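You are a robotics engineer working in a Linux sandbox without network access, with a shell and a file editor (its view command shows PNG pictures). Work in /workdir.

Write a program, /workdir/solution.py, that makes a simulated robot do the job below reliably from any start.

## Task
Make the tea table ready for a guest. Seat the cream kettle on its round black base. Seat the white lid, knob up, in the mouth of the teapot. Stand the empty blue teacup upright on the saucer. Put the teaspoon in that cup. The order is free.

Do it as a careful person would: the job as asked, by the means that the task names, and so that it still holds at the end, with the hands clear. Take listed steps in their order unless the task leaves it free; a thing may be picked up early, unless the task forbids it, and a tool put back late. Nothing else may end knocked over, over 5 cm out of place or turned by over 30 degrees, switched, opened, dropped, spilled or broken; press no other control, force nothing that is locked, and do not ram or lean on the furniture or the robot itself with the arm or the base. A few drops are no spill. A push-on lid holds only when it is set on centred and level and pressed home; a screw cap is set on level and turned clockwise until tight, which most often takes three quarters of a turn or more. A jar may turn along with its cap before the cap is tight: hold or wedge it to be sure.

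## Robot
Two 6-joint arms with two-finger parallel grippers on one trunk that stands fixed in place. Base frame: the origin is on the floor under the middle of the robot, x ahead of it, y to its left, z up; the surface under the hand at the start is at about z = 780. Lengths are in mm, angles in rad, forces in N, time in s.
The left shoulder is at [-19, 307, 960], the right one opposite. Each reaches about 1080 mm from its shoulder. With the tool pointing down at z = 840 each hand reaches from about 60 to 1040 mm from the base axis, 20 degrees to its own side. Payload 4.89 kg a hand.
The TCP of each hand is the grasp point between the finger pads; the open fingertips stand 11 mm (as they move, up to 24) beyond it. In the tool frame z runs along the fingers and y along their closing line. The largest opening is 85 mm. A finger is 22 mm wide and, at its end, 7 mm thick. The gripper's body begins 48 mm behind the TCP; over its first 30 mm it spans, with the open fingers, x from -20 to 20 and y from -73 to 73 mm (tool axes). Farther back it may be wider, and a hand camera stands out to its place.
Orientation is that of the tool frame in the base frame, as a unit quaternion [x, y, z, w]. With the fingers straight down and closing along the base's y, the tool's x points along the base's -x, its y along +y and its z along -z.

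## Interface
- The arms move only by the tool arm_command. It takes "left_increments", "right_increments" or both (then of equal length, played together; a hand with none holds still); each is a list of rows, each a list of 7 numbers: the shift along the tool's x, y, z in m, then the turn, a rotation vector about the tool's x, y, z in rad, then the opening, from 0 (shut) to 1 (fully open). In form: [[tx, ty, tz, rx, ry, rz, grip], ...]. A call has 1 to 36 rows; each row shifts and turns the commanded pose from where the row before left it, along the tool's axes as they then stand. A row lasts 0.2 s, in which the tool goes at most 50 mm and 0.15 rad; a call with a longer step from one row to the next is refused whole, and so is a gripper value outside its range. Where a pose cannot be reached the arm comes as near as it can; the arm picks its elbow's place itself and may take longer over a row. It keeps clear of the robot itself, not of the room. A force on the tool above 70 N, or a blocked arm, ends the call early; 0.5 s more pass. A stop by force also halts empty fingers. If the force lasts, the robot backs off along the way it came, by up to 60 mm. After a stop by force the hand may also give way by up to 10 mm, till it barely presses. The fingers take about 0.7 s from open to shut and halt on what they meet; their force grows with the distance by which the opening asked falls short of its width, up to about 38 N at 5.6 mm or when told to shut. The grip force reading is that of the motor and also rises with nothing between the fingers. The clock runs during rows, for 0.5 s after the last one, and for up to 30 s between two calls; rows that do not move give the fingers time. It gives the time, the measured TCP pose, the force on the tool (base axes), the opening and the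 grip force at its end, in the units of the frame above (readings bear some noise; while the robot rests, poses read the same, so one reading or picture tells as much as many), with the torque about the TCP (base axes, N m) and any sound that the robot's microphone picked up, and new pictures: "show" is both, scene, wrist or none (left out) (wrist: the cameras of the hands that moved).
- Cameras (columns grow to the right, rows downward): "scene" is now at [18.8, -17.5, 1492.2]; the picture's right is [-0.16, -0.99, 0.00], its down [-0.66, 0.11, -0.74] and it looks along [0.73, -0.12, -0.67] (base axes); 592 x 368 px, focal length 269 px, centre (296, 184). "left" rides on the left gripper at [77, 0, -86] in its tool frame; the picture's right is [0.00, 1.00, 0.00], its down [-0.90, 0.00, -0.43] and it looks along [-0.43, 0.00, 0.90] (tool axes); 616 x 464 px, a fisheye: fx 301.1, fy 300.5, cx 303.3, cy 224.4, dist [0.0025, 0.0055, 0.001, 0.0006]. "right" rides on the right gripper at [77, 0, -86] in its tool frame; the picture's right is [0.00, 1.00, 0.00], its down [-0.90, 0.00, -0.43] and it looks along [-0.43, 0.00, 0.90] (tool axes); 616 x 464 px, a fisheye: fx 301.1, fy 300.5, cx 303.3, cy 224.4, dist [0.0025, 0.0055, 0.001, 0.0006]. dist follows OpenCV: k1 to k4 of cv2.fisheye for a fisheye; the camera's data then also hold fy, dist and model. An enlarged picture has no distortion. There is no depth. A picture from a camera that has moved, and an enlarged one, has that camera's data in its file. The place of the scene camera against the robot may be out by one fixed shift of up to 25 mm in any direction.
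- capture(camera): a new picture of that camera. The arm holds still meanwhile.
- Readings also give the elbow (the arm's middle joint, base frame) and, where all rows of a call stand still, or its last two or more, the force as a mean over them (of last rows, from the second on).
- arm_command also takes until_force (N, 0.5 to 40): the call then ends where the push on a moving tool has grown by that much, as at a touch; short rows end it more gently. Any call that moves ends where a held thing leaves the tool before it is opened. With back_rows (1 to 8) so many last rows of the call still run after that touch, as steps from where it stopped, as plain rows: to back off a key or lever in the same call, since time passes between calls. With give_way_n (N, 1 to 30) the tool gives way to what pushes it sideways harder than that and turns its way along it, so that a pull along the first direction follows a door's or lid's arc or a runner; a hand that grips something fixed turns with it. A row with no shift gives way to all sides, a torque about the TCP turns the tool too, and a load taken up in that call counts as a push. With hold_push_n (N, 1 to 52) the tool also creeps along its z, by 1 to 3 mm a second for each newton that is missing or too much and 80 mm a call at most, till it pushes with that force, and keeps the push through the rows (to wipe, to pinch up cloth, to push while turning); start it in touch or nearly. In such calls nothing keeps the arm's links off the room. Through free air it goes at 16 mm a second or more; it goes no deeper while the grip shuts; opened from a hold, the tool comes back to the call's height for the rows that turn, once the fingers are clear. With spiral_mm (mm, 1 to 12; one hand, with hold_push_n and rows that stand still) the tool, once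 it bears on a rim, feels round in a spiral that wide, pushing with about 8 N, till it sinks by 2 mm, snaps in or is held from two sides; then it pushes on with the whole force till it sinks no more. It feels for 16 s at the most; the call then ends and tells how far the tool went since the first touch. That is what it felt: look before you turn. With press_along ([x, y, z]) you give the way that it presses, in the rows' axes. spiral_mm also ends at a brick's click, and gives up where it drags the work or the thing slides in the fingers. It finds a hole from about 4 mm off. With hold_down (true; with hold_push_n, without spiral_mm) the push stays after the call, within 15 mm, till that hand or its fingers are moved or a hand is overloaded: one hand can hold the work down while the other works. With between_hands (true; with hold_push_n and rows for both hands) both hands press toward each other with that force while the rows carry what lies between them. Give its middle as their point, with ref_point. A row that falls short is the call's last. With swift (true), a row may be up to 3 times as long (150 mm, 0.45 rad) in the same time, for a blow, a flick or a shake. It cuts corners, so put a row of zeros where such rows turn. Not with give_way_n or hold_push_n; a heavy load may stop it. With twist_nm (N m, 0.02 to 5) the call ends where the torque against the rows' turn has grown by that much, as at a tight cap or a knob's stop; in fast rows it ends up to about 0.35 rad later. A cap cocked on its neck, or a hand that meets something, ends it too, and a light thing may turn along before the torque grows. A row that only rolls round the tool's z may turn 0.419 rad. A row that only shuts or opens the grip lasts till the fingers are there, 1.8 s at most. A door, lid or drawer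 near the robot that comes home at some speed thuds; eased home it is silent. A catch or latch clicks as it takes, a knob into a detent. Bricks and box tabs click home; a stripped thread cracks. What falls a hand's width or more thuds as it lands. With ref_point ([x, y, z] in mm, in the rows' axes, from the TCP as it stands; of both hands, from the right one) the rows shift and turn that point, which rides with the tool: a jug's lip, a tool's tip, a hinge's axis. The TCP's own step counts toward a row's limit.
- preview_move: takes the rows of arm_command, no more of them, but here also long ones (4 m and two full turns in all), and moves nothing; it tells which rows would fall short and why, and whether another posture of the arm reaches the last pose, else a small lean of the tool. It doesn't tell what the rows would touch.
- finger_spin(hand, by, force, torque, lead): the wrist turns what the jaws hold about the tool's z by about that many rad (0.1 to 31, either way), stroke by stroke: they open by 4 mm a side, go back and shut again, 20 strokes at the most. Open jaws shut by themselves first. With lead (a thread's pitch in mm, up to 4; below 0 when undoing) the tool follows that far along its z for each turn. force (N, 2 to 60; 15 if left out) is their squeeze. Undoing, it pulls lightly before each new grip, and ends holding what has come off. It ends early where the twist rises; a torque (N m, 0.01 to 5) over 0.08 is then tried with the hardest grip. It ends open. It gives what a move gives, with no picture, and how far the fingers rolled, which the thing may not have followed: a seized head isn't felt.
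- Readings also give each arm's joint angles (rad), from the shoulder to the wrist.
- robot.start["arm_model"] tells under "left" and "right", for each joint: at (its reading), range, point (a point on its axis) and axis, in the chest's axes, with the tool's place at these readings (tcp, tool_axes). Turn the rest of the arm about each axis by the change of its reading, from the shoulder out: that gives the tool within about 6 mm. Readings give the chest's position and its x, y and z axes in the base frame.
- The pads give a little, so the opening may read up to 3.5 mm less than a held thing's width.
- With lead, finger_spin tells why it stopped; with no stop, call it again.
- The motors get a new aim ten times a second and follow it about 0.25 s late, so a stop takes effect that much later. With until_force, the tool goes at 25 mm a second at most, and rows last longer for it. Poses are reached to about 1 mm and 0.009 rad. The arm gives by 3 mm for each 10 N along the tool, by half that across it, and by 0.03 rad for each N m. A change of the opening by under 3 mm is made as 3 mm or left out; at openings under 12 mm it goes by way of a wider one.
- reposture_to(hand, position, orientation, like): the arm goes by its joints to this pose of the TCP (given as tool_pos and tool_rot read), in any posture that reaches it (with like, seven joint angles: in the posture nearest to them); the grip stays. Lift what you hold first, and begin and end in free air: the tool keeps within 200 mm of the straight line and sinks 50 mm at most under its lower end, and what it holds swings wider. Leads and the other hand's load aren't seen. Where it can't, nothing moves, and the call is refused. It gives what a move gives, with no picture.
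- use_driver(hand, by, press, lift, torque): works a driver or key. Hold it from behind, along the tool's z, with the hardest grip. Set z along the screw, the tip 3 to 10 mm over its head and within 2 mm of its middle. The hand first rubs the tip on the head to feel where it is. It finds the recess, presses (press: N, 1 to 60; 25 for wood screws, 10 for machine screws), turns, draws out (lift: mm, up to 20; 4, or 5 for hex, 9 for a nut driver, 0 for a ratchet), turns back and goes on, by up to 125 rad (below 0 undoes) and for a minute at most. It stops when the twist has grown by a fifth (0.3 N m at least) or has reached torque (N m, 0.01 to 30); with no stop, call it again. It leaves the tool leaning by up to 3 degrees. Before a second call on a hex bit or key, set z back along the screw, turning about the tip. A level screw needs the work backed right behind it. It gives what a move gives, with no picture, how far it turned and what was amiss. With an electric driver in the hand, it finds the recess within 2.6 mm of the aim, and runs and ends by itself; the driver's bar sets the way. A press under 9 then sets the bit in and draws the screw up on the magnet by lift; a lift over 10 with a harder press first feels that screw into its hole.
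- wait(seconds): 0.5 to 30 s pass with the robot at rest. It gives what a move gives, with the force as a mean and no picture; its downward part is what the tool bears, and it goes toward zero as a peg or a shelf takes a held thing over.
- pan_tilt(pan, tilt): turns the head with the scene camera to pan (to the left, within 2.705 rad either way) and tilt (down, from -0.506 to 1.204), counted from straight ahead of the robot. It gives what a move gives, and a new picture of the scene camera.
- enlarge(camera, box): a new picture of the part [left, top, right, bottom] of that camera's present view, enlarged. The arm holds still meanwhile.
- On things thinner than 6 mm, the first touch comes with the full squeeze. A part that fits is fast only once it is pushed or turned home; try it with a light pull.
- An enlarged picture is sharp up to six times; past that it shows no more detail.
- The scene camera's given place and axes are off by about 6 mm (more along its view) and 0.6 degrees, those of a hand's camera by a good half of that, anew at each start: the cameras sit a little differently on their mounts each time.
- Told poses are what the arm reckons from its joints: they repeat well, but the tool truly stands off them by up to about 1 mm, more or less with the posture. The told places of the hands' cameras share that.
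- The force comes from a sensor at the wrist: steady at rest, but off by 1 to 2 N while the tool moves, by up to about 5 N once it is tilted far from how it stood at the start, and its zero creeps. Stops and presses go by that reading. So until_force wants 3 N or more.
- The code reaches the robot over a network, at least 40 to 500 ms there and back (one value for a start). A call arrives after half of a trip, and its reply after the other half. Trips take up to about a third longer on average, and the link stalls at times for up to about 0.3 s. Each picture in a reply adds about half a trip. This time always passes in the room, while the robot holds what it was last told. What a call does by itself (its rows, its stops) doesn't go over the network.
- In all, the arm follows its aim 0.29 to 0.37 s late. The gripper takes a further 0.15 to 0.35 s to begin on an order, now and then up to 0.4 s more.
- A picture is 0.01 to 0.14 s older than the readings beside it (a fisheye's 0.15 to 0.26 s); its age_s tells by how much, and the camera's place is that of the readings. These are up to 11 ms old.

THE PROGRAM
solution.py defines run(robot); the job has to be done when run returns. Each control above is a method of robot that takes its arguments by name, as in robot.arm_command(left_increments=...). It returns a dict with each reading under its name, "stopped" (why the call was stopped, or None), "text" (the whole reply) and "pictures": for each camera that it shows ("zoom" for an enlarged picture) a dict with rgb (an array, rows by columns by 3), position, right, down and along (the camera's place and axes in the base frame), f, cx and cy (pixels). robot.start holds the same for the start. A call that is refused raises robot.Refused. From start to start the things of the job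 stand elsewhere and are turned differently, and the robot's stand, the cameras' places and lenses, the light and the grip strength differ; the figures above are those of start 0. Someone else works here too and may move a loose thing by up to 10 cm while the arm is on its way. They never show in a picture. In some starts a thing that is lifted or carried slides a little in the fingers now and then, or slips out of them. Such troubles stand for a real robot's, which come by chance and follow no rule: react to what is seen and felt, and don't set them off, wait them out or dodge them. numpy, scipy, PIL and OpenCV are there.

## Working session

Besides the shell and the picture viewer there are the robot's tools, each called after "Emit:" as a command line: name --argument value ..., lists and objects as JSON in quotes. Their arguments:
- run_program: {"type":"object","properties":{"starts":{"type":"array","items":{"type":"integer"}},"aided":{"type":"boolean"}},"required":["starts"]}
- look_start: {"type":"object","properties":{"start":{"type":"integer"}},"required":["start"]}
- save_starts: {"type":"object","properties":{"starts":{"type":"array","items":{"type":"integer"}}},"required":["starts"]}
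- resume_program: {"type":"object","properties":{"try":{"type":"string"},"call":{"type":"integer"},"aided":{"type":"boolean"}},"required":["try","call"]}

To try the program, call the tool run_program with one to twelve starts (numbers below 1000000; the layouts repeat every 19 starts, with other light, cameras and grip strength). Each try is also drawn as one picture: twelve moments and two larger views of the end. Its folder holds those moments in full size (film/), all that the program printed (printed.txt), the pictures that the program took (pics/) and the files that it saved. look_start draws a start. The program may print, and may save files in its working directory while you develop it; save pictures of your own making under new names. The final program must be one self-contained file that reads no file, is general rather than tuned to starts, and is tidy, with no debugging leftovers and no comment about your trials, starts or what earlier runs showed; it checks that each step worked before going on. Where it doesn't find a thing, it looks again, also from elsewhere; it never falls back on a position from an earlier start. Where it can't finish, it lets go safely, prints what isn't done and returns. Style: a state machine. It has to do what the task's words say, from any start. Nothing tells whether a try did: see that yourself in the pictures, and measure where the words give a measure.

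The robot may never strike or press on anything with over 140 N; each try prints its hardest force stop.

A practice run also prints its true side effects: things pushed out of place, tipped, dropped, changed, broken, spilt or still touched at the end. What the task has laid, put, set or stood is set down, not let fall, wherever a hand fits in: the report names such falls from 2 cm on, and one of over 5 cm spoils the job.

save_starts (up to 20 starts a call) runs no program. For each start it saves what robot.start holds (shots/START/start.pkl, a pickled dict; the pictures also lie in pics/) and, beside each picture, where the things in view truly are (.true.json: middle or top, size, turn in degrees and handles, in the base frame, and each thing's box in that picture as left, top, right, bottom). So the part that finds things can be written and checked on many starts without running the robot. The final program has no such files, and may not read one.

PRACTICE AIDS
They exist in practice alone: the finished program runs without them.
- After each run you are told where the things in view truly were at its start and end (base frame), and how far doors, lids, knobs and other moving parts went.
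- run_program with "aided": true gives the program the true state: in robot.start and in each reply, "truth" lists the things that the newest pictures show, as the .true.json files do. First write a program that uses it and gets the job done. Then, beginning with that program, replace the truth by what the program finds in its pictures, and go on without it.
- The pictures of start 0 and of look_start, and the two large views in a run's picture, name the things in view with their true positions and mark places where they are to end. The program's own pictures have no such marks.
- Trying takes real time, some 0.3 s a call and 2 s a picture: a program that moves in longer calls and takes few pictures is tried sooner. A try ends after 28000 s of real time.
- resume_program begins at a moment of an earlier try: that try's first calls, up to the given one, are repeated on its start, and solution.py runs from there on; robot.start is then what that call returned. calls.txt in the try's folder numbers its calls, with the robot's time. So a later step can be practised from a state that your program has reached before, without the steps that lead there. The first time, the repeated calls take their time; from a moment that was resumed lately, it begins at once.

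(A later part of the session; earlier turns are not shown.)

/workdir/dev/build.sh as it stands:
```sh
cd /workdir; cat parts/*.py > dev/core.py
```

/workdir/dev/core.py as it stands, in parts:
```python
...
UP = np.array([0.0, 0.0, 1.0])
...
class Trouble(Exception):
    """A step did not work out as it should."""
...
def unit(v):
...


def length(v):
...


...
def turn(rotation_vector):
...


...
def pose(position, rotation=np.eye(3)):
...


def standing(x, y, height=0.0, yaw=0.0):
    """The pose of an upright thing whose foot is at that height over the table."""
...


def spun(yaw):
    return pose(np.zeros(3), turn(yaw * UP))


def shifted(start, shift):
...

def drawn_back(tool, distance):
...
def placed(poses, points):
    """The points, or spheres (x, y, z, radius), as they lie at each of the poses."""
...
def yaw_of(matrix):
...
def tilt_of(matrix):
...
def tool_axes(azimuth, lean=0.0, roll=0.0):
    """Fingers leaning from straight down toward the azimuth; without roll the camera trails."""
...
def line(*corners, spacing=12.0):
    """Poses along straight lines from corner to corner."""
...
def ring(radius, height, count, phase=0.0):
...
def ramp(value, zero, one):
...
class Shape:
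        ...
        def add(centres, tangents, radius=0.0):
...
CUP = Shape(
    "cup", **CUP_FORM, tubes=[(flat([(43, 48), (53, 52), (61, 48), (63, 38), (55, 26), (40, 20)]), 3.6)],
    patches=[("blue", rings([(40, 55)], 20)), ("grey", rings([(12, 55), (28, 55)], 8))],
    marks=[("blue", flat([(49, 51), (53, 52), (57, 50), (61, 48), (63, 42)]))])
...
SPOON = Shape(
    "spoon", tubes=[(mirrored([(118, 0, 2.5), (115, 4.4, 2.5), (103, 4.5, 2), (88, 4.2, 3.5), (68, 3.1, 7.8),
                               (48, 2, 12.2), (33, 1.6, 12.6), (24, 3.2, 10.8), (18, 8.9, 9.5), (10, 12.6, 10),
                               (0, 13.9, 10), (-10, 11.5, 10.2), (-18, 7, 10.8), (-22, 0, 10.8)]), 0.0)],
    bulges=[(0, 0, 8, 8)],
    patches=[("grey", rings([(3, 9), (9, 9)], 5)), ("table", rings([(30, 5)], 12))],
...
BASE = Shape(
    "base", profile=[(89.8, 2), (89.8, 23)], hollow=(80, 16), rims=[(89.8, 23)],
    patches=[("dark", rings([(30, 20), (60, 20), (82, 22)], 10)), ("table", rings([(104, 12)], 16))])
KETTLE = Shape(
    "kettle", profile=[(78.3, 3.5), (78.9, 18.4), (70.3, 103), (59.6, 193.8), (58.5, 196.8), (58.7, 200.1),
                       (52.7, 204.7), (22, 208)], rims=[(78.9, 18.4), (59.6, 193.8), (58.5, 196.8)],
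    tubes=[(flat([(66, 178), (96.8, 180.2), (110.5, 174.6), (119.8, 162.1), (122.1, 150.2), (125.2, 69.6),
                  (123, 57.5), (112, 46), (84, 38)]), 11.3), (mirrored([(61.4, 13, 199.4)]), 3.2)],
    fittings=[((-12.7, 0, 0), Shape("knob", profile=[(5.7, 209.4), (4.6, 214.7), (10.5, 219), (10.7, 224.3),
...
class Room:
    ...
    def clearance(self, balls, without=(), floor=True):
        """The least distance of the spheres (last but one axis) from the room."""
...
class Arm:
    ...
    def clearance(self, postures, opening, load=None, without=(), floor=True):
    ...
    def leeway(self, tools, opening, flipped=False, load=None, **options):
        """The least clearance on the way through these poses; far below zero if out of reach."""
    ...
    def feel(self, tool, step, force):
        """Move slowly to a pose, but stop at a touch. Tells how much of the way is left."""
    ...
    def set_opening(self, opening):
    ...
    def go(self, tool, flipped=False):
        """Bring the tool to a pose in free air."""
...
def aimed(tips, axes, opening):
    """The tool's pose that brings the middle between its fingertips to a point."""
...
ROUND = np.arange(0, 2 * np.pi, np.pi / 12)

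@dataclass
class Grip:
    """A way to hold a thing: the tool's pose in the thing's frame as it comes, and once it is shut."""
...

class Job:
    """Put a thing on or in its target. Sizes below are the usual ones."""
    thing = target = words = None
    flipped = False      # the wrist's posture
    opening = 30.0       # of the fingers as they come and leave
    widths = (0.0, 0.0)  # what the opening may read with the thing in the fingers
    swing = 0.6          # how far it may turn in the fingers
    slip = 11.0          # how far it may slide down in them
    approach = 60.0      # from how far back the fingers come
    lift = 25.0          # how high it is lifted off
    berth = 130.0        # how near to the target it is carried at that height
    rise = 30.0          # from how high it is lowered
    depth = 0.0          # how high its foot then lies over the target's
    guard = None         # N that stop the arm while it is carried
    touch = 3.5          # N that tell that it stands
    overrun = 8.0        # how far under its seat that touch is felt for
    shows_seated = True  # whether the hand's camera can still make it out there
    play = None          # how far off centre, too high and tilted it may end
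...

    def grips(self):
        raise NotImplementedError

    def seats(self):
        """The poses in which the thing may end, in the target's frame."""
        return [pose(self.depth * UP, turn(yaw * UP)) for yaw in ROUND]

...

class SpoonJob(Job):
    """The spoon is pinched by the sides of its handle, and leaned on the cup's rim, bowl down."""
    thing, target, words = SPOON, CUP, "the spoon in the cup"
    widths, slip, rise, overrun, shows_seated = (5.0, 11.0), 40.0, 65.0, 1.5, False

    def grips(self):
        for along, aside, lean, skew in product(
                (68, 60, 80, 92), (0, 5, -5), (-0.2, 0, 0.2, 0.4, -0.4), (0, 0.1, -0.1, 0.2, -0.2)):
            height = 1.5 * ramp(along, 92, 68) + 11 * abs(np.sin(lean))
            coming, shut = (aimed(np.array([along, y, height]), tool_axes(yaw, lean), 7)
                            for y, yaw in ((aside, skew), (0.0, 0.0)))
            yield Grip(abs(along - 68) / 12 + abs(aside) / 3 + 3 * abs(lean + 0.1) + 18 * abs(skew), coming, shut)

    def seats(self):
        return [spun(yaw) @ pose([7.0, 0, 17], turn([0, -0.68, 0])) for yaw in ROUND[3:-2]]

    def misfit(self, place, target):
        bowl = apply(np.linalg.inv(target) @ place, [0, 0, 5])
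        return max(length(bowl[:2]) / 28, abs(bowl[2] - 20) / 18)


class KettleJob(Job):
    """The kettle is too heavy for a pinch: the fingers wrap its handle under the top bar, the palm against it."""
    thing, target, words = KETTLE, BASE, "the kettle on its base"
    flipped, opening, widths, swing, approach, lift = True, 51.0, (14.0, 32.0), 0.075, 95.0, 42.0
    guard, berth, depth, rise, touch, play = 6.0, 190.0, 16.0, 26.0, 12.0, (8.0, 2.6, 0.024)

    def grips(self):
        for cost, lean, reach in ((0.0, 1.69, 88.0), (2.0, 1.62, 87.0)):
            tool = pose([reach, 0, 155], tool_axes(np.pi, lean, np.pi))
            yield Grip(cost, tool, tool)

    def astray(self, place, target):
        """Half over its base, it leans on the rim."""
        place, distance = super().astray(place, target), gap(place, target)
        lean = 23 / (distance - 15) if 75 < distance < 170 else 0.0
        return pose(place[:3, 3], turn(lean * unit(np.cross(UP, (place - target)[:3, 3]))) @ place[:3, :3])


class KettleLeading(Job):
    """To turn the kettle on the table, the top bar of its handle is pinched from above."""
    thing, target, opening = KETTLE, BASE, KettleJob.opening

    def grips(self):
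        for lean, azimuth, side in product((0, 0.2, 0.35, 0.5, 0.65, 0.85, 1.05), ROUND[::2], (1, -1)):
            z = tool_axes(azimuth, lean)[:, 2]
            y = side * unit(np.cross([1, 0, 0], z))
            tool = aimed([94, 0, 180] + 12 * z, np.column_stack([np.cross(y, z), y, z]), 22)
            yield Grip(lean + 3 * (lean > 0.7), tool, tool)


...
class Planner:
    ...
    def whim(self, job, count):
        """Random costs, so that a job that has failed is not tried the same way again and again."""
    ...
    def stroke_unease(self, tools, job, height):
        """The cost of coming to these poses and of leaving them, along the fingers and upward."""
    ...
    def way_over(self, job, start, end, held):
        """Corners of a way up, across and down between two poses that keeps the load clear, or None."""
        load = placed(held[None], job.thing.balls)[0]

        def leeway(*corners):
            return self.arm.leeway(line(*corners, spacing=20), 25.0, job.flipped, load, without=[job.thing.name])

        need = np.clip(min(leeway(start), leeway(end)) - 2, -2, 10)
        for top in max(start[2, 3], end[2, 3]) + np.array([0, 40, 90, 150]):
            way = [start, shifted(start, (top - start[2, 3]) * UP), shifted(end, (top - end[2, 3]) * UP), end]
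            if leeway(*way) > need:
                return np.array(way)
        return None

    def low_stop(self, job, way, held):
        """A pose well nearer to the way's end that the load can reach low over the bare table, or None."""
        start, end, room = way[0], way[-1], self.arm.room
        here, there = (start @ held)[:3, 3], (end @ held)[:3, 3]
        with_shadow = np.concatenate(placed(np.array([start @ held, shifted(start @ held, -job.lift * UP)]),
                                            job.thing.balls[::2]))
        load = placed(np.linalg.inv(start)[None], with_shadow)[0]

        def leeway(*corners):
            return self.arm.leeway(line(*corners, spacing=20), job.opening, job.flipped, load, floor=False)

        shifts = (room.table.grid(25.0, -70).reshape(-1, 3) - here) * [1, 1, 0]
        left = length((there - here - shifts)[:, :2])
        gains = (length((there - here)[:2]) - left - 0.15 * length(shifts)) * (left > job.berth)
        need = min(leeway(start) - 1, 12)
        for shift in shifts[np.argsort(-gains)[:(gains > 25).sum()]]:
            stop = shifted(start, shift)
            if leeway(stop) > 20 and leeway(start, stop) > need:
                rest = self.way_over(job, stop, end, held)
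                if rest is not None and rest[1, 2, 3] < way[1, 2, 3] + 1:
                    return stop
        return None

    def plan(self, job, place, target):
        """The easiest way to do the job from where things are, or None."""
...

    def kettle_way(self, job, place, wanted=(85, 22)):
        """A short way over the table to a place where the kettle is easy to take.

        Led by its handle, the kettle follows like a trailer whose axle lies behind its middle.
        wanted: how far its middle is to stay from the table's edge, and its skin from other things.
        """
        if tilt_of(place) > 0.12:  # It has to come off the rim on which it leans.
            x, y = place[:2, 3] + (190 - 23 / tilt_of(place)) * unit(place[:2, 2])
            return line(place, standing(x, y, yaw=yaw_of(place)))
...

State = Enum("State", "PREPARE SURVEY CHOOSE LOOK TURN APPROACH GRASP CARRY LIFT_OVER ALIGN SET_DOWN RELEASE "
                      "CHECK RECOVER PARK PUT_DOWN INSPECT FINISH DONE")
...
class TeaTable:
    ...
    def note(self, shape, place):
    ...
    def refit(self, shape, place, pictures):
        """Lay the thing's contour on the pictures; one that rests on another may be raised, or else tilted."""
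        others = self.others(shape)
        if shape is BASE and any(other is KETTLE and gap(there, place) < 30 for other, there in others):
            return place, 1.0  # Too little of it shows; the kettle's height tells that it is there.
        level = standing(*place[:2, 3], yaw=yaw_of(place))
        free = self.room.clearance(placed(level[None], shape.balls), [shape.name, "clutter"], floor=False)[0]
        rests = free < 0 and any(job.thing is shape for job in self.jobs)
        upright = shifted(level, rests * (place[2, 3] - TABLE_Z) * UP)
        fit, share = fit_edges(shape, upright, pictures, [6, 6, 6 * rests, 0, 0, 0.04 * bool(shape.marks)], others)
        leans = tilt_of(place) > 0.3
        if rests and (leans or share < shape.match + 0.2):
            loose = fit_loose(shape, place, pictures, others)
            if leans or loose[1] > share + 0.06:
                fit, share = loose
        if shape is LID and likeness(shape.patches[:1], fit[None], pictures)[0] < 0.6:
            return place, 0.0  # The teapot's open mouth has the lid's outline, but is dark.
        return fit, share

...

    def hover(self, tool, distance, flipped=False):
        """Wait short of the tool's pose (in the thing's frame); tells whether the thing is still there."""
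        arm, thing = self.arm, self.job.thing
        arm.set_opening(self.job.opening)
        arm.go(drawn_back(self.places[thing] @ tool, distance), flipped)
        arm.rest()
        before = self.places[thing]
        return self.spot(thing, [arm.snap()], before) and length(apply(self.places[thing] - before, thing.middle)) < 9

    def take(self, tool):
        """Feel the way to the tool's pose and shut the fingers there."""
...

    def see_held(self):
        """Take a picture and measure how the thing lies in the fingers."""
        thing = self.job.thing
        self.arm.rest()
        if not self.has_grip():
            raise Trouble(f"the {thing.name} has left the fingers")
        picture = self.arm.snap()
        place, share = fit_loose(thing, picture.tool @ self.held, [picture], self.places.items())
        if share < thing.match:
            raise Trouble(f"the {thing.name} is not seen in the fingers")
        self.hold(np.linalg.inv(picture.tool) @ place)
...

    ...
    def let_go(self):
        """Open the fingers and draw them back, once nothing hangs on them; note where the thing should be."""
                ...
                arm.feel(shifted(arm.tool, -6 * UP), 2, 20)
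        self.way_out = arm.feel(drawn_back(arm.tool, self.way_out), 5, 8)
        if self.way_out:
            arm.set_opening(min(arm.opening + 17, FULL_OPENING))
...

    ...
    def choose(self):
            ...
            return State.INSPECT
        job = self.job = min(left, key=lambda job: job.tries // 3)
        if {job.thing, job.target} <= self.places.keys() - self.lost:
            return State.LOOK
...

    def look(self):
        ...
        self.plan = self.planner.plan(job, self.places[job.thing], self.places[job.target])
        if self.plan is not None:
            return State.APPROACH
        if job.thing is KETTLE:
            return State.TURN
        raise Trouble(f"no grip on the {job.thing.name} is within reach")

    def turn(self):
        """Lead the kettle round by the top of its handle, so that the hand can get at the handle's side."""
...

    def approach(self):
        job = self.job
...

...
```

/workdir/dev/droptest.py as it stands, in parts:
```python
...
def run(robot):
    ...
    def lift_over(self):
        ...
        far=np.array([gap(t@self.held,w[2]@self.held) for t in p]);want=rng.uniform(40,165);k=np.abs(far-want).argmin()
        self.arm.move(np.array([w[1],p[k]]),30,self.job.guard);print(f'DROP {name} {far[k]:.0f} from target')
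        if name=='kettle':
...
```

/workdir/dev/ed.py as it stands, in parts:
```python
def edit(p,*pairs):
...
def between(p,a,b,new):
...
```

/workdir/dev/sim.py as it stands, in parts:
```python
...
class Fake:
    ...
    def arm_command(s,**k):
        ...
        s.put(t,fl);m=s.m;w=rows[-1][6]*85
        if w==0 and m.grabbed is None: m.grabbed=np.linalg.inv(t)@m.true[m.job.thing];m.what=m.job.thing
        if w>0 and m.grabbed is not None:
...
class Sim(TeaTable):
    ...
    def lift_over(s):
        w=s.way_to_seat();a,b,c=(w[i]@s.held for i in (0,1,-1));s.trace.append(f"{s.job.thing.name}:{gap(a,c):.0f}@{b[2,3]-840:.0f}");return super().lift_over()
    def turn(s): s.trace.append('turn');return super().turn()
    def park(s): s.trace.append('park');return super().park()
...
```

```bash
cd /workdir; cat > /tmp/e1.py <<'E'
from ed import *
between('60_jobs.py','class SpoonJob','    def seats(self):\n        return [spun','''class SpoonJob(Job):
    """The spoon is pinched by the sides of its handle, and leaned on the cup's rim, bowl down."""
    thing, target, words, leading = SPOON, CUP, "the spoon in the cup", SpoonLeading()
    widths, slip, rise, overrun, shows_seated = (5.0, 11.0), 40.0, 65.0, 1.5, False

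    def grips(self):
        for along, lean in product((67, 62), (0, -0.15, 0.15)):
            tool = aimed(np.array([along, 0, 0.8 + 11 * abs(lean)]), tool_axes(0.0, lean), 7)
            yield Grip((67 - along) / 12 + 6 * abs(lean), tool, tool)

''')
between('60_jobs.py','class KettleLeading','@dataclass\nclass Plan:','')
edit('60_jobs.py',('''class Job:
    """Put a thing on or in its target. Sizes below are the usual ones."""
    thing = target = words = None
    flipped = False      # the wrist's posture
    opening = 30.0       # of the fingers as they come and leave
    widths''','''class Handling:
    """How the hand comes to a thing."""
    thing = None
    flipped = False      # the wrist's posture
    opening = 30.0       # of the fingers as they come and leave
    approach = 60.0      # from how far back they come

    def grips(self):
        raise NotImplementedError


class KettleLeading(Handling):
    """Pinched from above by the top bar of its handle, the kettle follows like a trailer."""
    thing, opening = KETTLE, 51.0
    steps = [pose([-40, 0, 0]) @ spun(yaw) @ pose([40 + x, 0, 0]) for yaw, x in ((0.2, 0), (-0.2, 0), (0, 25), (0, -15))]

    def grips(self):
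        for lean, azimuth, side in product((0, 0.2, 0.35, 0.5, 0.65, 0.85, 1.05), ROUND[::2], (1, -1)):
            z = tool_axes(azimuth, lean)[:, 2]
            y = side * unit(np.cross([1, 0, 0], z))
            tool = aimed([94, 0, 180] + 12 * z, np.column_stack([np.cross(y, z), y, z]), 22)
            yield Grip(lean + 3 * (lean > 0.7), tool, tool)


class SpoonLeading(Handling):
    """With the tips of the shut fingers pressed on its bowl or its end, the spoon slides any way."""
    thing, opening = SPOON, 0.0
    steps = [pose(shift) for shift in ring(25.0, 0, 8)]

    def grips(self):
        corners = np.array(list(product((-11, 11), (-7, 7), [0])))
        for along, lean, azimuth, roll in product((0, 105), (0, 0.3, 0.55), ROUND[::2], ROUND[::6]):
            axes = tool_axes(azimuth, lean, roll)
            tips = corners @ axes.T
            tool = aimed([along, 0, 0] - tips[tips[:, 2] < 0.1].mean(0), axes, 0)
            yield Grip(lean, tool, tool)


class Job(Handling):
    """Put a thing on or in its target. Sizes below are the usual ones."""
    target = words = None
    leading = None       # how the thing is slid over the table where the hand can't get at it
    widths'''),
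('''    approach = 60.0      # from how far back the fingers come
''',''),
('''    def grips(self):
        raise NotImplementedError

    def seats''','    def seats'),
('''    thing, target, words = KETTLE, BASE, "the kettle on its base"''','''    thing, target, words, leading = KETTLE, BASE, "the kettle on its base", KettleLeading()'''),
('''        """Corners of a way up, across and down between two poses that keeps the load clear, or None."""''','''        """Corners of a way (aside if need be,) up, across and down that keeps the load clear, or None."""'''),
('''        for top in max(start[2, 3], end[2, 3]) + np.array([0, 40, 90, 150]):
            way = [start, shifted(start, (top - start[2, 3]) * UP), shifted(end, (top - end[2, 3]) * UP), end]
''','''        tops = max(start[2, 3], end[2, 3]) + np.array([0, 40, 90, 150])
        for aside, top in product((0, *ring(45.0, 0, 8)), tops):
            foot = shifted(start, aside)
            way = [start, foot, *(shifted(low, (top - low[2, 3]) * UP) for low in (foot, end)), end]
'''),
('rest[1, 2, 3] < way[1, 2, 3] + 1','rest[2, 2, 3] < way[2, 2, 3] + 1'))
between('60_jobs.py','    def kettle_way',None,'''    def table_way(self, job, place, wanted=(85, 22)):
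        """A short way over the table to a place where the thing is easy to take, or None.

        wanted: how far its foot's middle is to stay from the table's edge, and its skin from other things.
        """
        if job.thing is KETTLE and tilt_of(place) > 0.12:  # It has to come off the rim on which it leans.
            x, y = place[:2, 3] + (190 - 23 / tilt_of(place)) * unit(place[:2, 2])
            return line(place, standing(x, y, yaw=yaw_of(place)))
        room, grip, place = self.arm.room, next(job.grips()).coming, on_table(place)

        def margins(places):
            free = room.clearance(placed(places, job.thing.balls[::3]), [job.thing.name], floor=False)
            return np.c_[room.table.inset(places[:, :3, 3]), free]

        ways, seen, best = place[None, None], set(), (np.inf, None)
        least = np.minimum(margins(place[None])[0] - 4, wanted)
        while len(ways) and 0.05 * ways.shape[1] < min(best[0], 2.5):
            inset, free = margins(ways[:, -1]).T
            costs = self.stroke_unease(ways[:, -1] @ grip, job, job.lift) + 0.05 * ways.shape[1]
            costs += 2 * ramp(inset, 100, 60) + ramp(free, 35, 10)
            best = min(best, (costs.min(), ways[costs.argmin()]), key=lambda entry: entry[0])
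            longer = []
            for way, step in product(ways[(inset > least[0]) & (free > least[1])], job.leading.steps):
                end = way[-1] @ step
                cell = tuple(np.round([*end[:2, 3] / 18, yaw_of(end) / 0.19]))
                if cell not in seen:
                    seen.add(cell)
                    longer.append(np.concatenate([way, end[None]]))
            ways = np.array(longer)
        return best[1]

    def plan_lead(self, job, place):
        """The tool's poses that lead the thing as far along its way over the table as one grip can, or None."""
        way = self.table_way(job, place)
        if way is None:
            way = self.table_way(job, place, (64, 10))
        best, leading = ((1, 0.0), None), job.leading
        for grip in leading.grips() if way is not None else ():
            tools = way @ grip.shut
            costs = np.maximum.accumulate(self.stroke_unease(tools, leading, 0.0))
            count = np.isfinite(costs).sum()
            rank = (count, -costs[count - 1] - grip.cost - self.whim(job, 1)[0])
            coming = line(drawn_back(tools[0], leading.approach), drawn_back(tools[0], 25 * (not leading.opening)))
            if rank > best[0] and self.arm.leeway(coming, leading.opening) > 1:
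                best = (rank, tools[:count])
        return best[1]


''')
edit('10_head.py',('''def spun(yaw):''','''def on_table(place):
    """The same place, but upright and on the table."""
    return standing(*place[:2, 3], yaw=yaw_of(place))


def spun(yaw):'''))
edit('70_machine.py',('LOOK TURN APPROACH','LOOK LEAD APPROACH'),
('level = standing(*place[:2, 3], yaw=yaw_of(place))','level = on_table(place)'),
('''    def hover(self, tool, distance, flipped=False):''','''    def hover(self, handling, tool):'''),
('''        arm.set_opening(self.job.opening)
        arm.go(drawn_back(self.places[thing] @ tool, distance), flipped)''','''        arm.set_opening(handling.opening)
        arm.go(drawn_back(self.places[thing] @ tool, handling.approach), handling.flipped)'''),
('''    def see_held(self):''','''    def press(self, tool):
        """Feel the way toward the tool's pose till the shut fingers touch; gives the pose in which they press."""
        arm = self.arm
        self.way_out, self.tare = length(tool[:3, 3] - arm.tool[:3, 3]), arm.burden
        if arm.feel(drawn_back(tool, 18), 4, 6):
            raise Trouble("the fingers met something on their way")
        arm.feel(tool, 1.2, self.job.touch)
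        return shifted(arm.tool, -UP)

    def see_held(self):'''),
('''        self.way_out = arm.feel(drawn_back(arm.tool, self.way_out), 5, 8)
''','''        self.draw_back()

    def draw_back(self):
        arm = self.arm
        self.way_out = arm.feel(drawn_back(arm.tool, self.way_out), 5, 8)
'''),
('''        if self.plan is not None:
            return State.APPROACH
        if job.thing is KETTLE:
            return State.TURN
        raise Trouble(f"no grip on the {job.thing.name} is within reach")
''','''        return State.LEAD if self.plan is None else State.APPROACH
'''),
('''        job = self.job
        return State.GRASP if self.hover(self.plan.grip.coming, job.approach, job.flipped) else State.CHOOSE''','''        return State.GRASP if self.hover(self.job, self.plan.grip.coming) else State.CHOOSE'''))
between('70_machine.py','    def turn(self):','    def approach(self):','''    def lead(self):
        """Slide the thing over the table to where the hand can get at it."""
        arm, job, thing = self.arm, self.job, self.job.thing
        tools = self.planner.plan_lead(job, self.places[thing]) if job.leading else None
        if tools is None:
            raise Trouble(f"no grip on the {thing.name} is within reach")
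        tools = np.linalg.inv(self.places[thing]) @ tools
        if not self.hover(job.leading, tools[0]):
            return State.CHOOSE
        way, pinches = self.places[thing] @ tools, job.leading.opening > 0
        if pinches:
            self.take(way[0])
        else:
            way[:, :3, 3] += (self.press(way[0]) - way[0])[:3, 3]
        arm.feel(way, 5, 25 if pinches else 10)
        self.note(thing, on_table(arm.tool @ np.linalg.inv(tools[0])))
        if pinches:
            self.let_go()
        else:
            self.draw_back()
        return State.CHOOSE

''')
E
PYTHONPATH=dev python /tmp/e1.py; sh dev/build.sh; awk 'length>120' dev/core.py; sed -i "s/def turn(s): s.trace.append('turn');return super().turn()/def lead(s):\n        s.trace.append('lead-'+s.job.thing.name);r=super().lead()\n        if s.job.thing is SPOON: s.true[SPOON]=s.places[SPOON];s.grabbed=None\n        return r/; s/for i in (0,1,-1)/for i in (0,2,-1)/; s/if w==0 and m.grabbed is None:/if w==0 and m.grabbed is None and m.way_out and not np.any(rows):/" dev/sim.py; sed -i 's/w\[1:3\]/w[2:4]/; s/w\[2\]@/w[3]@/; s/np.array(\[w\[1\],/np.array([*w[1:3],/' dev/kdroptest.py dev/droptest.py; (OMP_NUM_THREADS=1 timeout 550 python dev/sim.py 0 76 spoon > /tmp/a.txt &  OMP_NUM_THREADS=1 timeout 550 python dev/sim.py 76 152 spoon > /tmp/b.txt; wait); cat /tmp/a.txt /tmp/b.txt | wc -l; cat /tmp/a.txt /tmp/b.txt | grep -E "FAIL|lead-spoon|\{" | cut -c1-220
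```

```text
    steps = [pose([-40, 0, 0]) @ spun(yaw) @ pose([40 + x, 0, 0]) for yaw, x in ((0.2, 0), (-0.2, 0), (0, 25), (0, -15))]
152
L13 seed 13 spoon OK calls 125 rows 825 cpu 3 cup:136@35 lead-spoon spoon:167@124 lid:182@134 kettle:194@42 
L14 seed 14 spoon OK calls 152 rows 1103 cpu 12 cup:138@35 lead-spoon lead-spoon spoon:137@123 lid:183@134 lead-kettle lead-kettle kettle:193@42 
L8 seed 27 spoon OK calls 137 rows 926 cpu 4 cup:133@35 lead-spoon spoon:151@124 lid:189@134 lead-kettle kettle:192@42 
L11 seed 30 spoon OK calls 125 rows 785 cpu 3 cup:135@35 lead-spoon spoon:136@124 lid:176@134 kettle:203@42 
L13 seed 32 spoon OK calls 125 rows 826 cpu 3 cup:133@35 lead-spoon spoon:154@124 lid:182@134 kettle:194@42 
L14 seed 33 spoon OK calls 152 rows 1094 cpu 13 cup:138@35 lead-spoon lead-spoon spoon:137@123 lid:181@134 lead-kettle lead-kettle kettle:191@42 
L16 seed 35 spoon OK calls 138 rows 990 cpu 6 cup:138@35 lead-spoon spoon:155@123 lid:177@134 lead-kettle kettle:192@42 
L8 seed 46 spoon OK calls 136 rows 928 cpu 4 cup:131@35 lead-spoon spoon:151@123 lid:189@133 lead-kettle kettle:192@42 
L10 seed 48 spoon OK calls 125 rows 796 cpu 3 cup:137@35 lead-spoon spoon:147@124 lid:175@134 kettle:195@42 
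L11 seed 49 spoon OK calls 125 rows 786 cpu 3 cup:135@35 lead-spoon spoon:132@123 lid:178@134 kettle:202@42 
L14 seed 52 spoon OK calls 151 rows 1075 cpu 12 cup:135@35 lead-spoon lead-spoon spoon:135@123 lid:181@134 lead-kettle lead-kettle kettle:193@42 
L16 seed 54 spoon OK calls 138 rows 984 cpu 5 cup:145@35 lead-spoon spoon:137@123 lid:176@134 lead-kettle kettle:192@42 
L14 seed 71 spoon OK calls 152 rows 1098 cpu 12 cup:134@35 lead-spoon lead-spoon spoon:135@124 lid:180@134 lead-kettle lead-kettle kettle:191@42 
L5 seed 81 spoon OK calls 137 rows 925 cpu 4 cup:141@35 lead-spoon spoon:133@124 lid:177@134 lead-kettle kettle:195@42 
L14 seed 90 spoon OK calls 152 rows 1116 cpu 12 cup:138@35 lead-spoon lead-spoon spoon:140@124 lid:180@134 lead-kettle lead-kettle kettle:195@42 
L16 seed 92 spoon OK calls 138 rows 976 cpu 6 cup:144@35 lead-spoon spoon:155@124 lid:176@134 lead-kettle kettle:191@42 
L18 seed 94 spoon OK calls 125 rows 851 cpu 3 cup:133@35 lead-spoon spoon:134@124 lid:180@134 kettle:190@42 
L8 seed 103 spoon OK calls 136 rows 917 cpu 4 cup:130@35 lead-spoon spoon:143@123 lid:189@134 lead-kettle kettle:194@42 
L14 seed 109 spoon OK calls 152 rows 1116 cpu 13 cup:135@35 lead-spoon lead-spoon spoon:135@124 lid:178@134 lead-kettle lead-kettle kettle:196@42 
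L8 seed 122 spoon OK calls 136 rows 917 cpu 4 cup:136@35 lead-spoon spoon:142@124 lid:188@134 lead-kettle kettle:193@42 
L14 seed 128 spoon OK calls 152 rows 1102 cpu 12 cup:137@35 lead-spoon lead-spoon spoon:139@123 lid:183@134 lead-kettle lead-kettle kettle:193@42 
L16 seed 130 spoon OK calls 138 rows 985 cpu 5 cup:132@35 lead-spoon spoon:162@123 lid:176@134 lead-kettle kettle:190@42 
L18 seed 132 spoon OK calls 125 rows 841 cpu 3 cup:131@35 lead-spoon spoon:131@123 lid:175@134 kettle:191@42 
L11 seed 144 spoon OK calls 124 rows 782 cpu 3 cup:140@35 lead-spoon spoon:132@123 lid:178@134 kettle:236@42 
L14 seed 147 spoon OK calls 152 rows 1104 cpu 12 cup:133@35 lead-spoon lead-spoon spoon:132@124 lid:180@133 lead-kettle lead-kettle kettle:194@42 
```

```bash
cd /workdir; sh dev/build.sh; wc -l parts/*.py dev/core.py; awk 'length>120 {print FILENAME": "FNR}' parts/*.py; cat parts/60_jobs.py
```

```text
   155 parts/10_head.py
   155 parts/20_picture.py
    60 parts/30_calib.py
   146 parts/40_shapes.py
   169 parts/45_find.py
   329 parts/50_arm.py
   324 parts/60_jobs.py
   436 parts/70_machine.py
  1774 dev/core.py
  3548 total
parts/60_jobs.py: 33
# ---------------------------------------------------------------- the jobs

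def aimed(tips, axes, opening):
    """The tool's pose that brings the middle between its fingertips to a point."""
    return pose(tips - fingertip(opening) * axes[:, 2], axes)


ROUND = np.arange(0, 2 * np.pi, np.pi / 12)


@dataclass
class Grip:
    """A way to hold a thing: the tool's pose in the thing's frame as it comes, and once it is shut."""
    cost: float
    coming: np.ndarray
    shut: np.ndarray


class Handling:
    """How the hand comes to a thing."""
    thing = None
    flipped = False      # the wrist's posture
    opening = 30.0       # of the fingers as they come and leave
    approach = 60.0      # from how far back they come

    def grips(self):
        raise NotImplementedError


class KettleLeading(Handling):
    """Pinched from above by the top bar of its handle, the kettle follows like a trailer."""
    thing, opening = KETTLE, 51.0
    steps = [pose([-40, 0, 0]) @ spun(yaw) @ pose([40 + x, 0, 0]) for yaw, x in ((0.2, 0), (-0.2, 0), (0, 25), (0, -15))]

    def grips(self):
        for lean, azimuth, side in product((0, 0.2, 0.35, 0.5, 0.65, 0.85, 1.05), ROUND[::2], (1, -1)):
            z = tool_axes(azimuth, lean)[:, 2]
            y = side * unit(np.cross([1, 0, 0], z))
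            tool = aimed([94, 0, 180] + 12 * z, np.column_stack([np.cross(y, z), y, z]), 22)
            yield Grip(lean + 3 * (lean > 0.7), tool, tool)


class SpoonLeading(Handling):
    """With the tips of the shut fingers pressed on its bowl or its end, the spoon slides any way."""
    thing, opening = SPOON, 0.0
    steps = [pose(shift) for shift in ring(25.0, 0, 8)]

    def grips(self):
        corners = np.array(list(product((-11, 11), (-7, 7), [0])))
        for along, lean, azimuth, roll in product((0, 105), (0, 0.3, 0.55), ROUND[::2], ROUND[::6]):
            axes = tool_axes(azimuth, lean, roll)
            tips = corners @ axes.T
            tool = aimed([along, 0, 0] - tips[tips[:, 2] < 0.1].mean(0), axes, 0)
            yield Grip(lean, tool, tool)


class Job(Handling):
    """Put a thing on or in its target. Sizes below are the usual ones."""
    target = words = None
    leading = None       # how the thing is slid over the table where the hand can't get at it
    widths = (0.0, 0.0)  # what the opening may read with the thing in the fingers
    swing = 0.6          # how far it may turn in the fingers
    slip = 11.0          # how far it may slide down in them
    lift = 25.0          # how high it is lifted off
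    berth = 130.0        # how near to the target it is carried at that height
    rise = 30.0          # from how high it is lowered
    depth = 0.0          # how high its foot then lies over the target's
    guard = None         # N that stop the arm while it is carried
    touch = 3.5          # N that tell that it stands
    overrun = 8.0        # how far under its seat that touch is felt for
    shows_seated = True  # whether the hand's camera can still make it out there
    play = None          # how far off centre, too high and tilted it may end

    def __init__(self):
        self.tries = 0
        self.touching = [self.thing.name, self.target.name] + [SAUCER.name] * (self.target is CUP)

    def seats(self):
        """The poses in which the thing may end, in the target's frame."""
        return [pose(self.depth * UP, turn(yaw * UP)) for yaw in ROUND]

    def misfit(self, place, target):
        """How far the thing is from being seated; up to 1 is good."""
        errors = gap(place, target), abs(place[2, 3] - target[2, 3] - self.depth), tilt_of(place)
        return (np.array(errors) / self.play).max()

    def astray(self, place, target):
        """How the thing comes to rest if it is left at this place, off its seat."""
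        return standing(*place[:2, 3], np.clip(place[2, 3] - TABLE_Z, 0, 18), yaw_of(place))


class CupJob(Job):
    """The cup is pinched by its wall, away from the handle."""
    thing, target, words = CUP, SAUCER, "the blue cup on the saucer"
    opening, widths, depth, play = 26.0, (2.0, 11.0), 5.0, (9.0, 6.0, 0.1)

    def grips(self):
        for side, way, lean in product(ROUND[4:-3], (1, -1), (0, 0.3)):
            wall = aimed(np.array([38.0, 0, 38]), turn([0, 0.15, 0]) @ tool_axes(way * np.pi / 2, lean), 3)
            yield Grip(2 * lean, spun(side) @ wall, spun(side) @ wall)


class LidJob(Job):
    """The lid is pinched by its knob."""
    thing, target, words = LID, TEAPOT, "the lid in the teapot"
    opening, widths, berth, depth, rise = 44.0, (12.0, 23.0), 175.0, 109.5, 24.0
    shows_seated, play = False, (5.0, 3.0, 0.07)

    def grips(self):
        for azimuth, lean in product(ROUND, (0, 0.2, 0.35, 0.5, 0.65)):
            axes = tool_axes(azimuth, lean)
            tool = aimed(35 * UP + (9 - 5 * lean) * axes[:, 2], axes, 19)
            yield Grip(lean, tool, tool)


class SpoonJob(Job):
    """The spoon is pinched by the sides of its handle, and leaned on the cup's rim, bowl down."""
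    thing, target, words, leading = SPOON, CUP, "the spoon in the cup", SpoonLeading()
    widths, slip, rise, overrun, shows_seated = (5.0, 11.0), 40.0, 65.0, 1.5, False

    def grips(self):
        for along, lean in product((67, 62), (0, -0.15, 0.15)):
            tool = aimed(np.array([along, 0, 0.8 + 11 * abs(lean)]), tool_axes(0.0, lean), 7)
            yield Grip((67 - along) / 12 + 6 * abs(lean), tool, tool)

    def seats(self):
        return [spun(yaw) @ pose([7.0, 0, 17], turn([0, -0.68, 0])) for yaw in ROUND[3:-2]]

    def misfit(self, place, target):
        bowl = apply(np.linalg.inv(target) @ place, [0, 0, 5])
        return max(length(bowl[:2]) / 28, abs(bowl[2] - 20) / 18)


class KettleJob(Job):
    """The kettle is too heavy for a pinch: the fingers wrap its handle under the top bar, the palm against it."""
    thing, target, words, leading = KETTLE, BASE, "the kettle on its base", KettleLeading()
    flipped, opening, widths, swing, approach, lift = True, 51.0, (14.0, 32.0), 0.075, 95.0, 42.0
    guard, berth, depth, rise, touch, play = 6.0, 190.0, 16.0, 26.0, 12.0, (8.0, 2.6, 0.024)

    def grips(self):
        for cost, lean, reach in ((0.0, 1.69, 88.0), (2.0, 1.62, 87.0)):
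            tool = pose([reach, 0, 155], tool_axes(np.pi, lean, np.pi))
            yield Grip(cost, tool, tool)

    def astray(self, place, target):
        """Half over its base, it leans on the rim."""
        place, distance = super().astray(place, target), gap(place, target)
        lean = 23 / (distance - 15) if 75 < distance < 170 else 0.0
        return pose(place[:3, 3], turn(lean * unit(np.cross(UP, (place - target)[:3, 3]))) @ place[:3, :3])


@dataclass
class Plan:
    grip: Grip
    seat: np.ndarray


class Planner:
    """Chooses grips, seats and ways that the arm can reach and that keep clear of the room."""

    def __init__(self, arm):
        self.arm = arm
        self.dice = np.random.default_rng(0)

    def whim(self, job, count):
        """Random costs, so that a job that has failed is not tried the same way again and again."""
        return self.dice.uniform(0, 0.25 * max(job.tries - 2, 0), count)

    def unease(self, tools, job):
        """A cost for each pose of the open hand: infinite out of reach or in touch with something."""
        postures, easy = self.arm.kinematics.inverse(tools, job.flipped)
        free = self.arm.clearance(postures, job.opening, np.zeros((0, 4)), [job.thing.name], floor=False)
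        cost = 0.1 * np.abs(postures[:, 5]) + 2 * ramp(free, 35, 0)
        cost += 0.5 * ramp(postures[:, 2], 0.6, 0.2) + 0.5 * ramp(np.abs(np.sin(postures[:, 4])), 0.55, 0.3)
        return np.where(easy & (free > 4), cost, np.inf)

    def stroke_unease(self, tools, job, height):
        """The cost of coming to these poses and of leaving them, along the fingers and upward."""
        back, up = tools.copy(), tools.copy()
        back[:, :3, 3] -= job.approach * tools[:, :3, 2]
        up[:, 2, 3] += height
        return np.max([self.unease(poses, job) for poses in (tools, (tools + back) / 2, back, up)], 0)

    def seat_unease(self, job, ends, yaw):
        """The cost of each of these places for the thing, the more the farther it is turned from that yaw."""
        free = self.arm.room.clearance(placed(ends, job.thing.balls), job.touching, floor=False)
        return np.where(free > 4, 2 * ramp(free, 35, 0), np.inf) + 0.15 * np.abs(wrap(bearing(ends[:, :3, 0]) - yaw))

    def way_over(self, job, start, end, held):
        """Corners of a way (aside if need be,) up, across and down that keeps the load clear, or None."""
        load = placed(held[None], job.thing.balls)[0]

        def leeway(*corners):
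            return self.arm.leeway(line(*corners, spacing=20), 25.0, job.flipped, load, without=[job.thing.name])

        need = np.clip(min(leeway(start), leeway(end)) - 2, -2, 10)
        tops = max(start[2, 3], end[2, 3]) + np.array([0, 40, 90, 150])
        for aside, top in product((0, *ring(45.0, 0, 8)), tops):
            foot = shifted(start, aside)
            way = [start, foot, *(shifted(low, (top - low[2, 3]) * UP) for low in (foot, end)), end]
            if leeway(*way) > need:
                return np.array(way)
        return None

    def low_stop(self, job, way, held):
        """A pose well nearer to the way's end that the load can reach low over the bare table, or None."""
        start, end, room = way[0], way[-1], self.arm.room
        here, there = (start @ held)[:3, 3], (end @ held)[:3, 3]
        with_shadow = np.concatenate(placed(np.array([start @ held, shifted(start @ held, -job.lift * UP)]),
                                            job.thing.balls[::2]))
        load = placed(np.linalg.inv(start)[None], with_shadow)[0]

        def leeway(*corners):
            return self.arm.leeway(line(*corners, spacing=20), job.opening, job.flipped, load, floor=False)

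        shifts = (room.table.grid(25.0, -70).reshape(-1, 3) - here) * [1, 1, 0]
        left = length((there - here - shifts)[:, :2])
        gains = (length((there - here)[:2]) - left - 0.15 * length(shifts)) * (left > job.berth)
        need = min(leeway(start) - 1, 12)
        for shift in shifts[np.argsort(-gains)[:(gains > 25).sum()]]:
            stop = shifted(start, shift)
            if leeway(stop) > 20 and leeway(start, stop) > need:
                rest = self.way_over(job, stop, end, held)
                if rest is not None and rest[2, 2, 3] < way[2, 2, 3] + 1:
                    return stop
        return None

    def plan(self, job, place, target):
        """The easiest way to do the job from where things are, or None."""
        grips, seats = list(job.grips()), job.seats()
        costs = self.stroke_unease(place @ np.array([grip.coming for grip in grips]), job, job.lift)
        costs += [grip.cost for grip in grips] + self.whim(job, len(grips))
        ends = target @ np.array(seats)
        seat_costs = self.seat_unease(job, ends, yaw_of(place))
        choices = []
        for index in np.argsort(costs)[:40]:
            if np.isfinite(costs[index]):
                totals = costs[index] + seat_costs + self.stroke_unease(ends @ grips[index].shut, job, job.rise)
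                choices += [(total, index, seat) for seat, total in enumerate(totals) if np.isfinite(total)]
        for _, index, seat in sorted(choices)[:25]:
            grip = grips[index]
            start, end = shifted(place @ grip.coming, job.lift * UP), shifted(ends[seat] @ grip.shut, job.rise * UP)
            if self.way_over(job, start, end, np.linalg.inv(grip.shut)) is not None:
                return Plan(grip, seats[seat])
        return None

    def way_to_seat(self, job, held, target, planned):
        """A seat for the held thing, if possible the planned one, and the way over it; or None."""
        seats = job.seats()
        ends = target @ np.array(seats)
        tools = ends @ np.linalg.inv(held)
        costs = self.seat_unease(job, ends, yaw_of(target @ planned)) + self.stroke_unease(tools, job, job.rise)
        options = [planned] + [seats[index] for index in np.argsort(costs)[:np.isfinite(costs).sum()]]
        for seat in options:
            end = shifted(target @ seat @ np.linalg.inv(held), job.rise * UP)
            way = self.way_over(job, self.arm.tool, end, held)
            if way is not None:
                return seat, way
        return None

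    def way_back(self, job, held, origin):
        """A way that brings the held thing over a free part of the table near its origin, or None."""
        room = self.arm.room
        points = np.r_[origin[None, :3, 3], room.table.grid(35.0, -100).reshape(-1, 3)]
        places = np.array([standing(x, y, yaw=yaw_of(origin)) for x, y, _ in points])
        tools = places @ np.linalg.inv(held)
        free = room.clearance(placed(places, job.thing.balls[::3]), floor=False)
        from_target = room.distance(points + 10 * UP, set(room.things) - {job.target.name}) - job.thing.size
        costs = self.stroke_unease(tools, job, job.rise) + length(points - points[0]) / 200
        costs += np.where(free > 8, ramp(free, 40, 0) + 3 * ramp(from_target, 100, 0), np.inf)
        for index in np.argsort(costs)[:min(12, np.isfinite(costs).sum())]:
            way = self.way_over(job, self.arm.tool, shifted(tools[index], job.lift * UP), held)
            if way is not None:
                return way
        return None

    def table_way(self, job, place, wanted=(85, 22)):
        """A short way over the table to a place where the thing is easy to take, or None.

        wanted: how far its foot's middle is to stay from the table's edge, and its skin from other things.
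        """
        if job.thing is KETTLE and tilt_of(place) > 0.12:  # It has to come off the rim on which it leans.
            x, y = place[:2, 3] + (190 - 23 / tilt_of(place)) * unit(place[:2, 2])
            return line(place, standing(x, y, yaw=yaw_of(place)))
        room, grip, place = self.arm.room, next(job.grips()).coming, on_table(place)

        def margins(places):
            free = room.clearance(placed(places, job.thing.balls[::3]), [job.thing.name], floor=False)
            return np.c_[room.table.inset(places[:, :3, 3]), free]

        ways, seen, best = place[None, None], set(), (np.inf, None)
        least = np.minimum(margins(place[None])[0] - 4, wanted)
        while len(ways) and 0.05 * ways.shape[1] < min(best[0], 2.5):
            inset, free = margins(ways[:, -1]).T
            costs = self.stroke_unease(ways[:, -1] @ grip, job, job.lift) + 0.05 * ways.shape[1]
            costs += 2 * ramp(inset, 100, 60) + ramp(free, 35, 10)
            best = min(best, (costs.min(), ways[costs.argmin()]), key=lambda entry: entry[0])
            longer = []
            for way, step in product(ways[(inset > least[0]) & (free > least[1])], job.leading.steps):
                end = way[-1] @ step
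                cell = tuple(np.round([*end[:2, 3] / 18, yaw_of(end) / 0.19]))
                if cell not in seen:
                    seen.add(cell)
                    longer.append(np.concatenate([way, end[None]]))
            ways = np.array(longer)
        return best[1]

    def plan_lead(self, job, place):
        """The tool's poses that lead the thing as far along its way over the table as one grip can, or None."""
        way = self.table_way(job, place)
        if way is None:
            way = self.table_way(job, place, (64, 10))
        best, leading = ((1, 0.0), None), job.leading
        for grip in leading.grips() if way is not None else ():
            tools = way @ grip.shut
            costs = np.maximum.accumulate(self.stroke_unease(tools, leading, 0.0))
            count = np.isfinite(costs).sum()
            rank = (count, -costs[count - 1] - grip.cost - self.whim(job, 1)[0])
            coming = line(drawn_back(tools[0], leading.approach), drawn_back(tools[0], 25 * (not leading.opening)))
            if rank > best[0] and self.arm.leeway(coming, leading.opening) > 1:
                best = (rank, tools[:count])
        return best[1]
```

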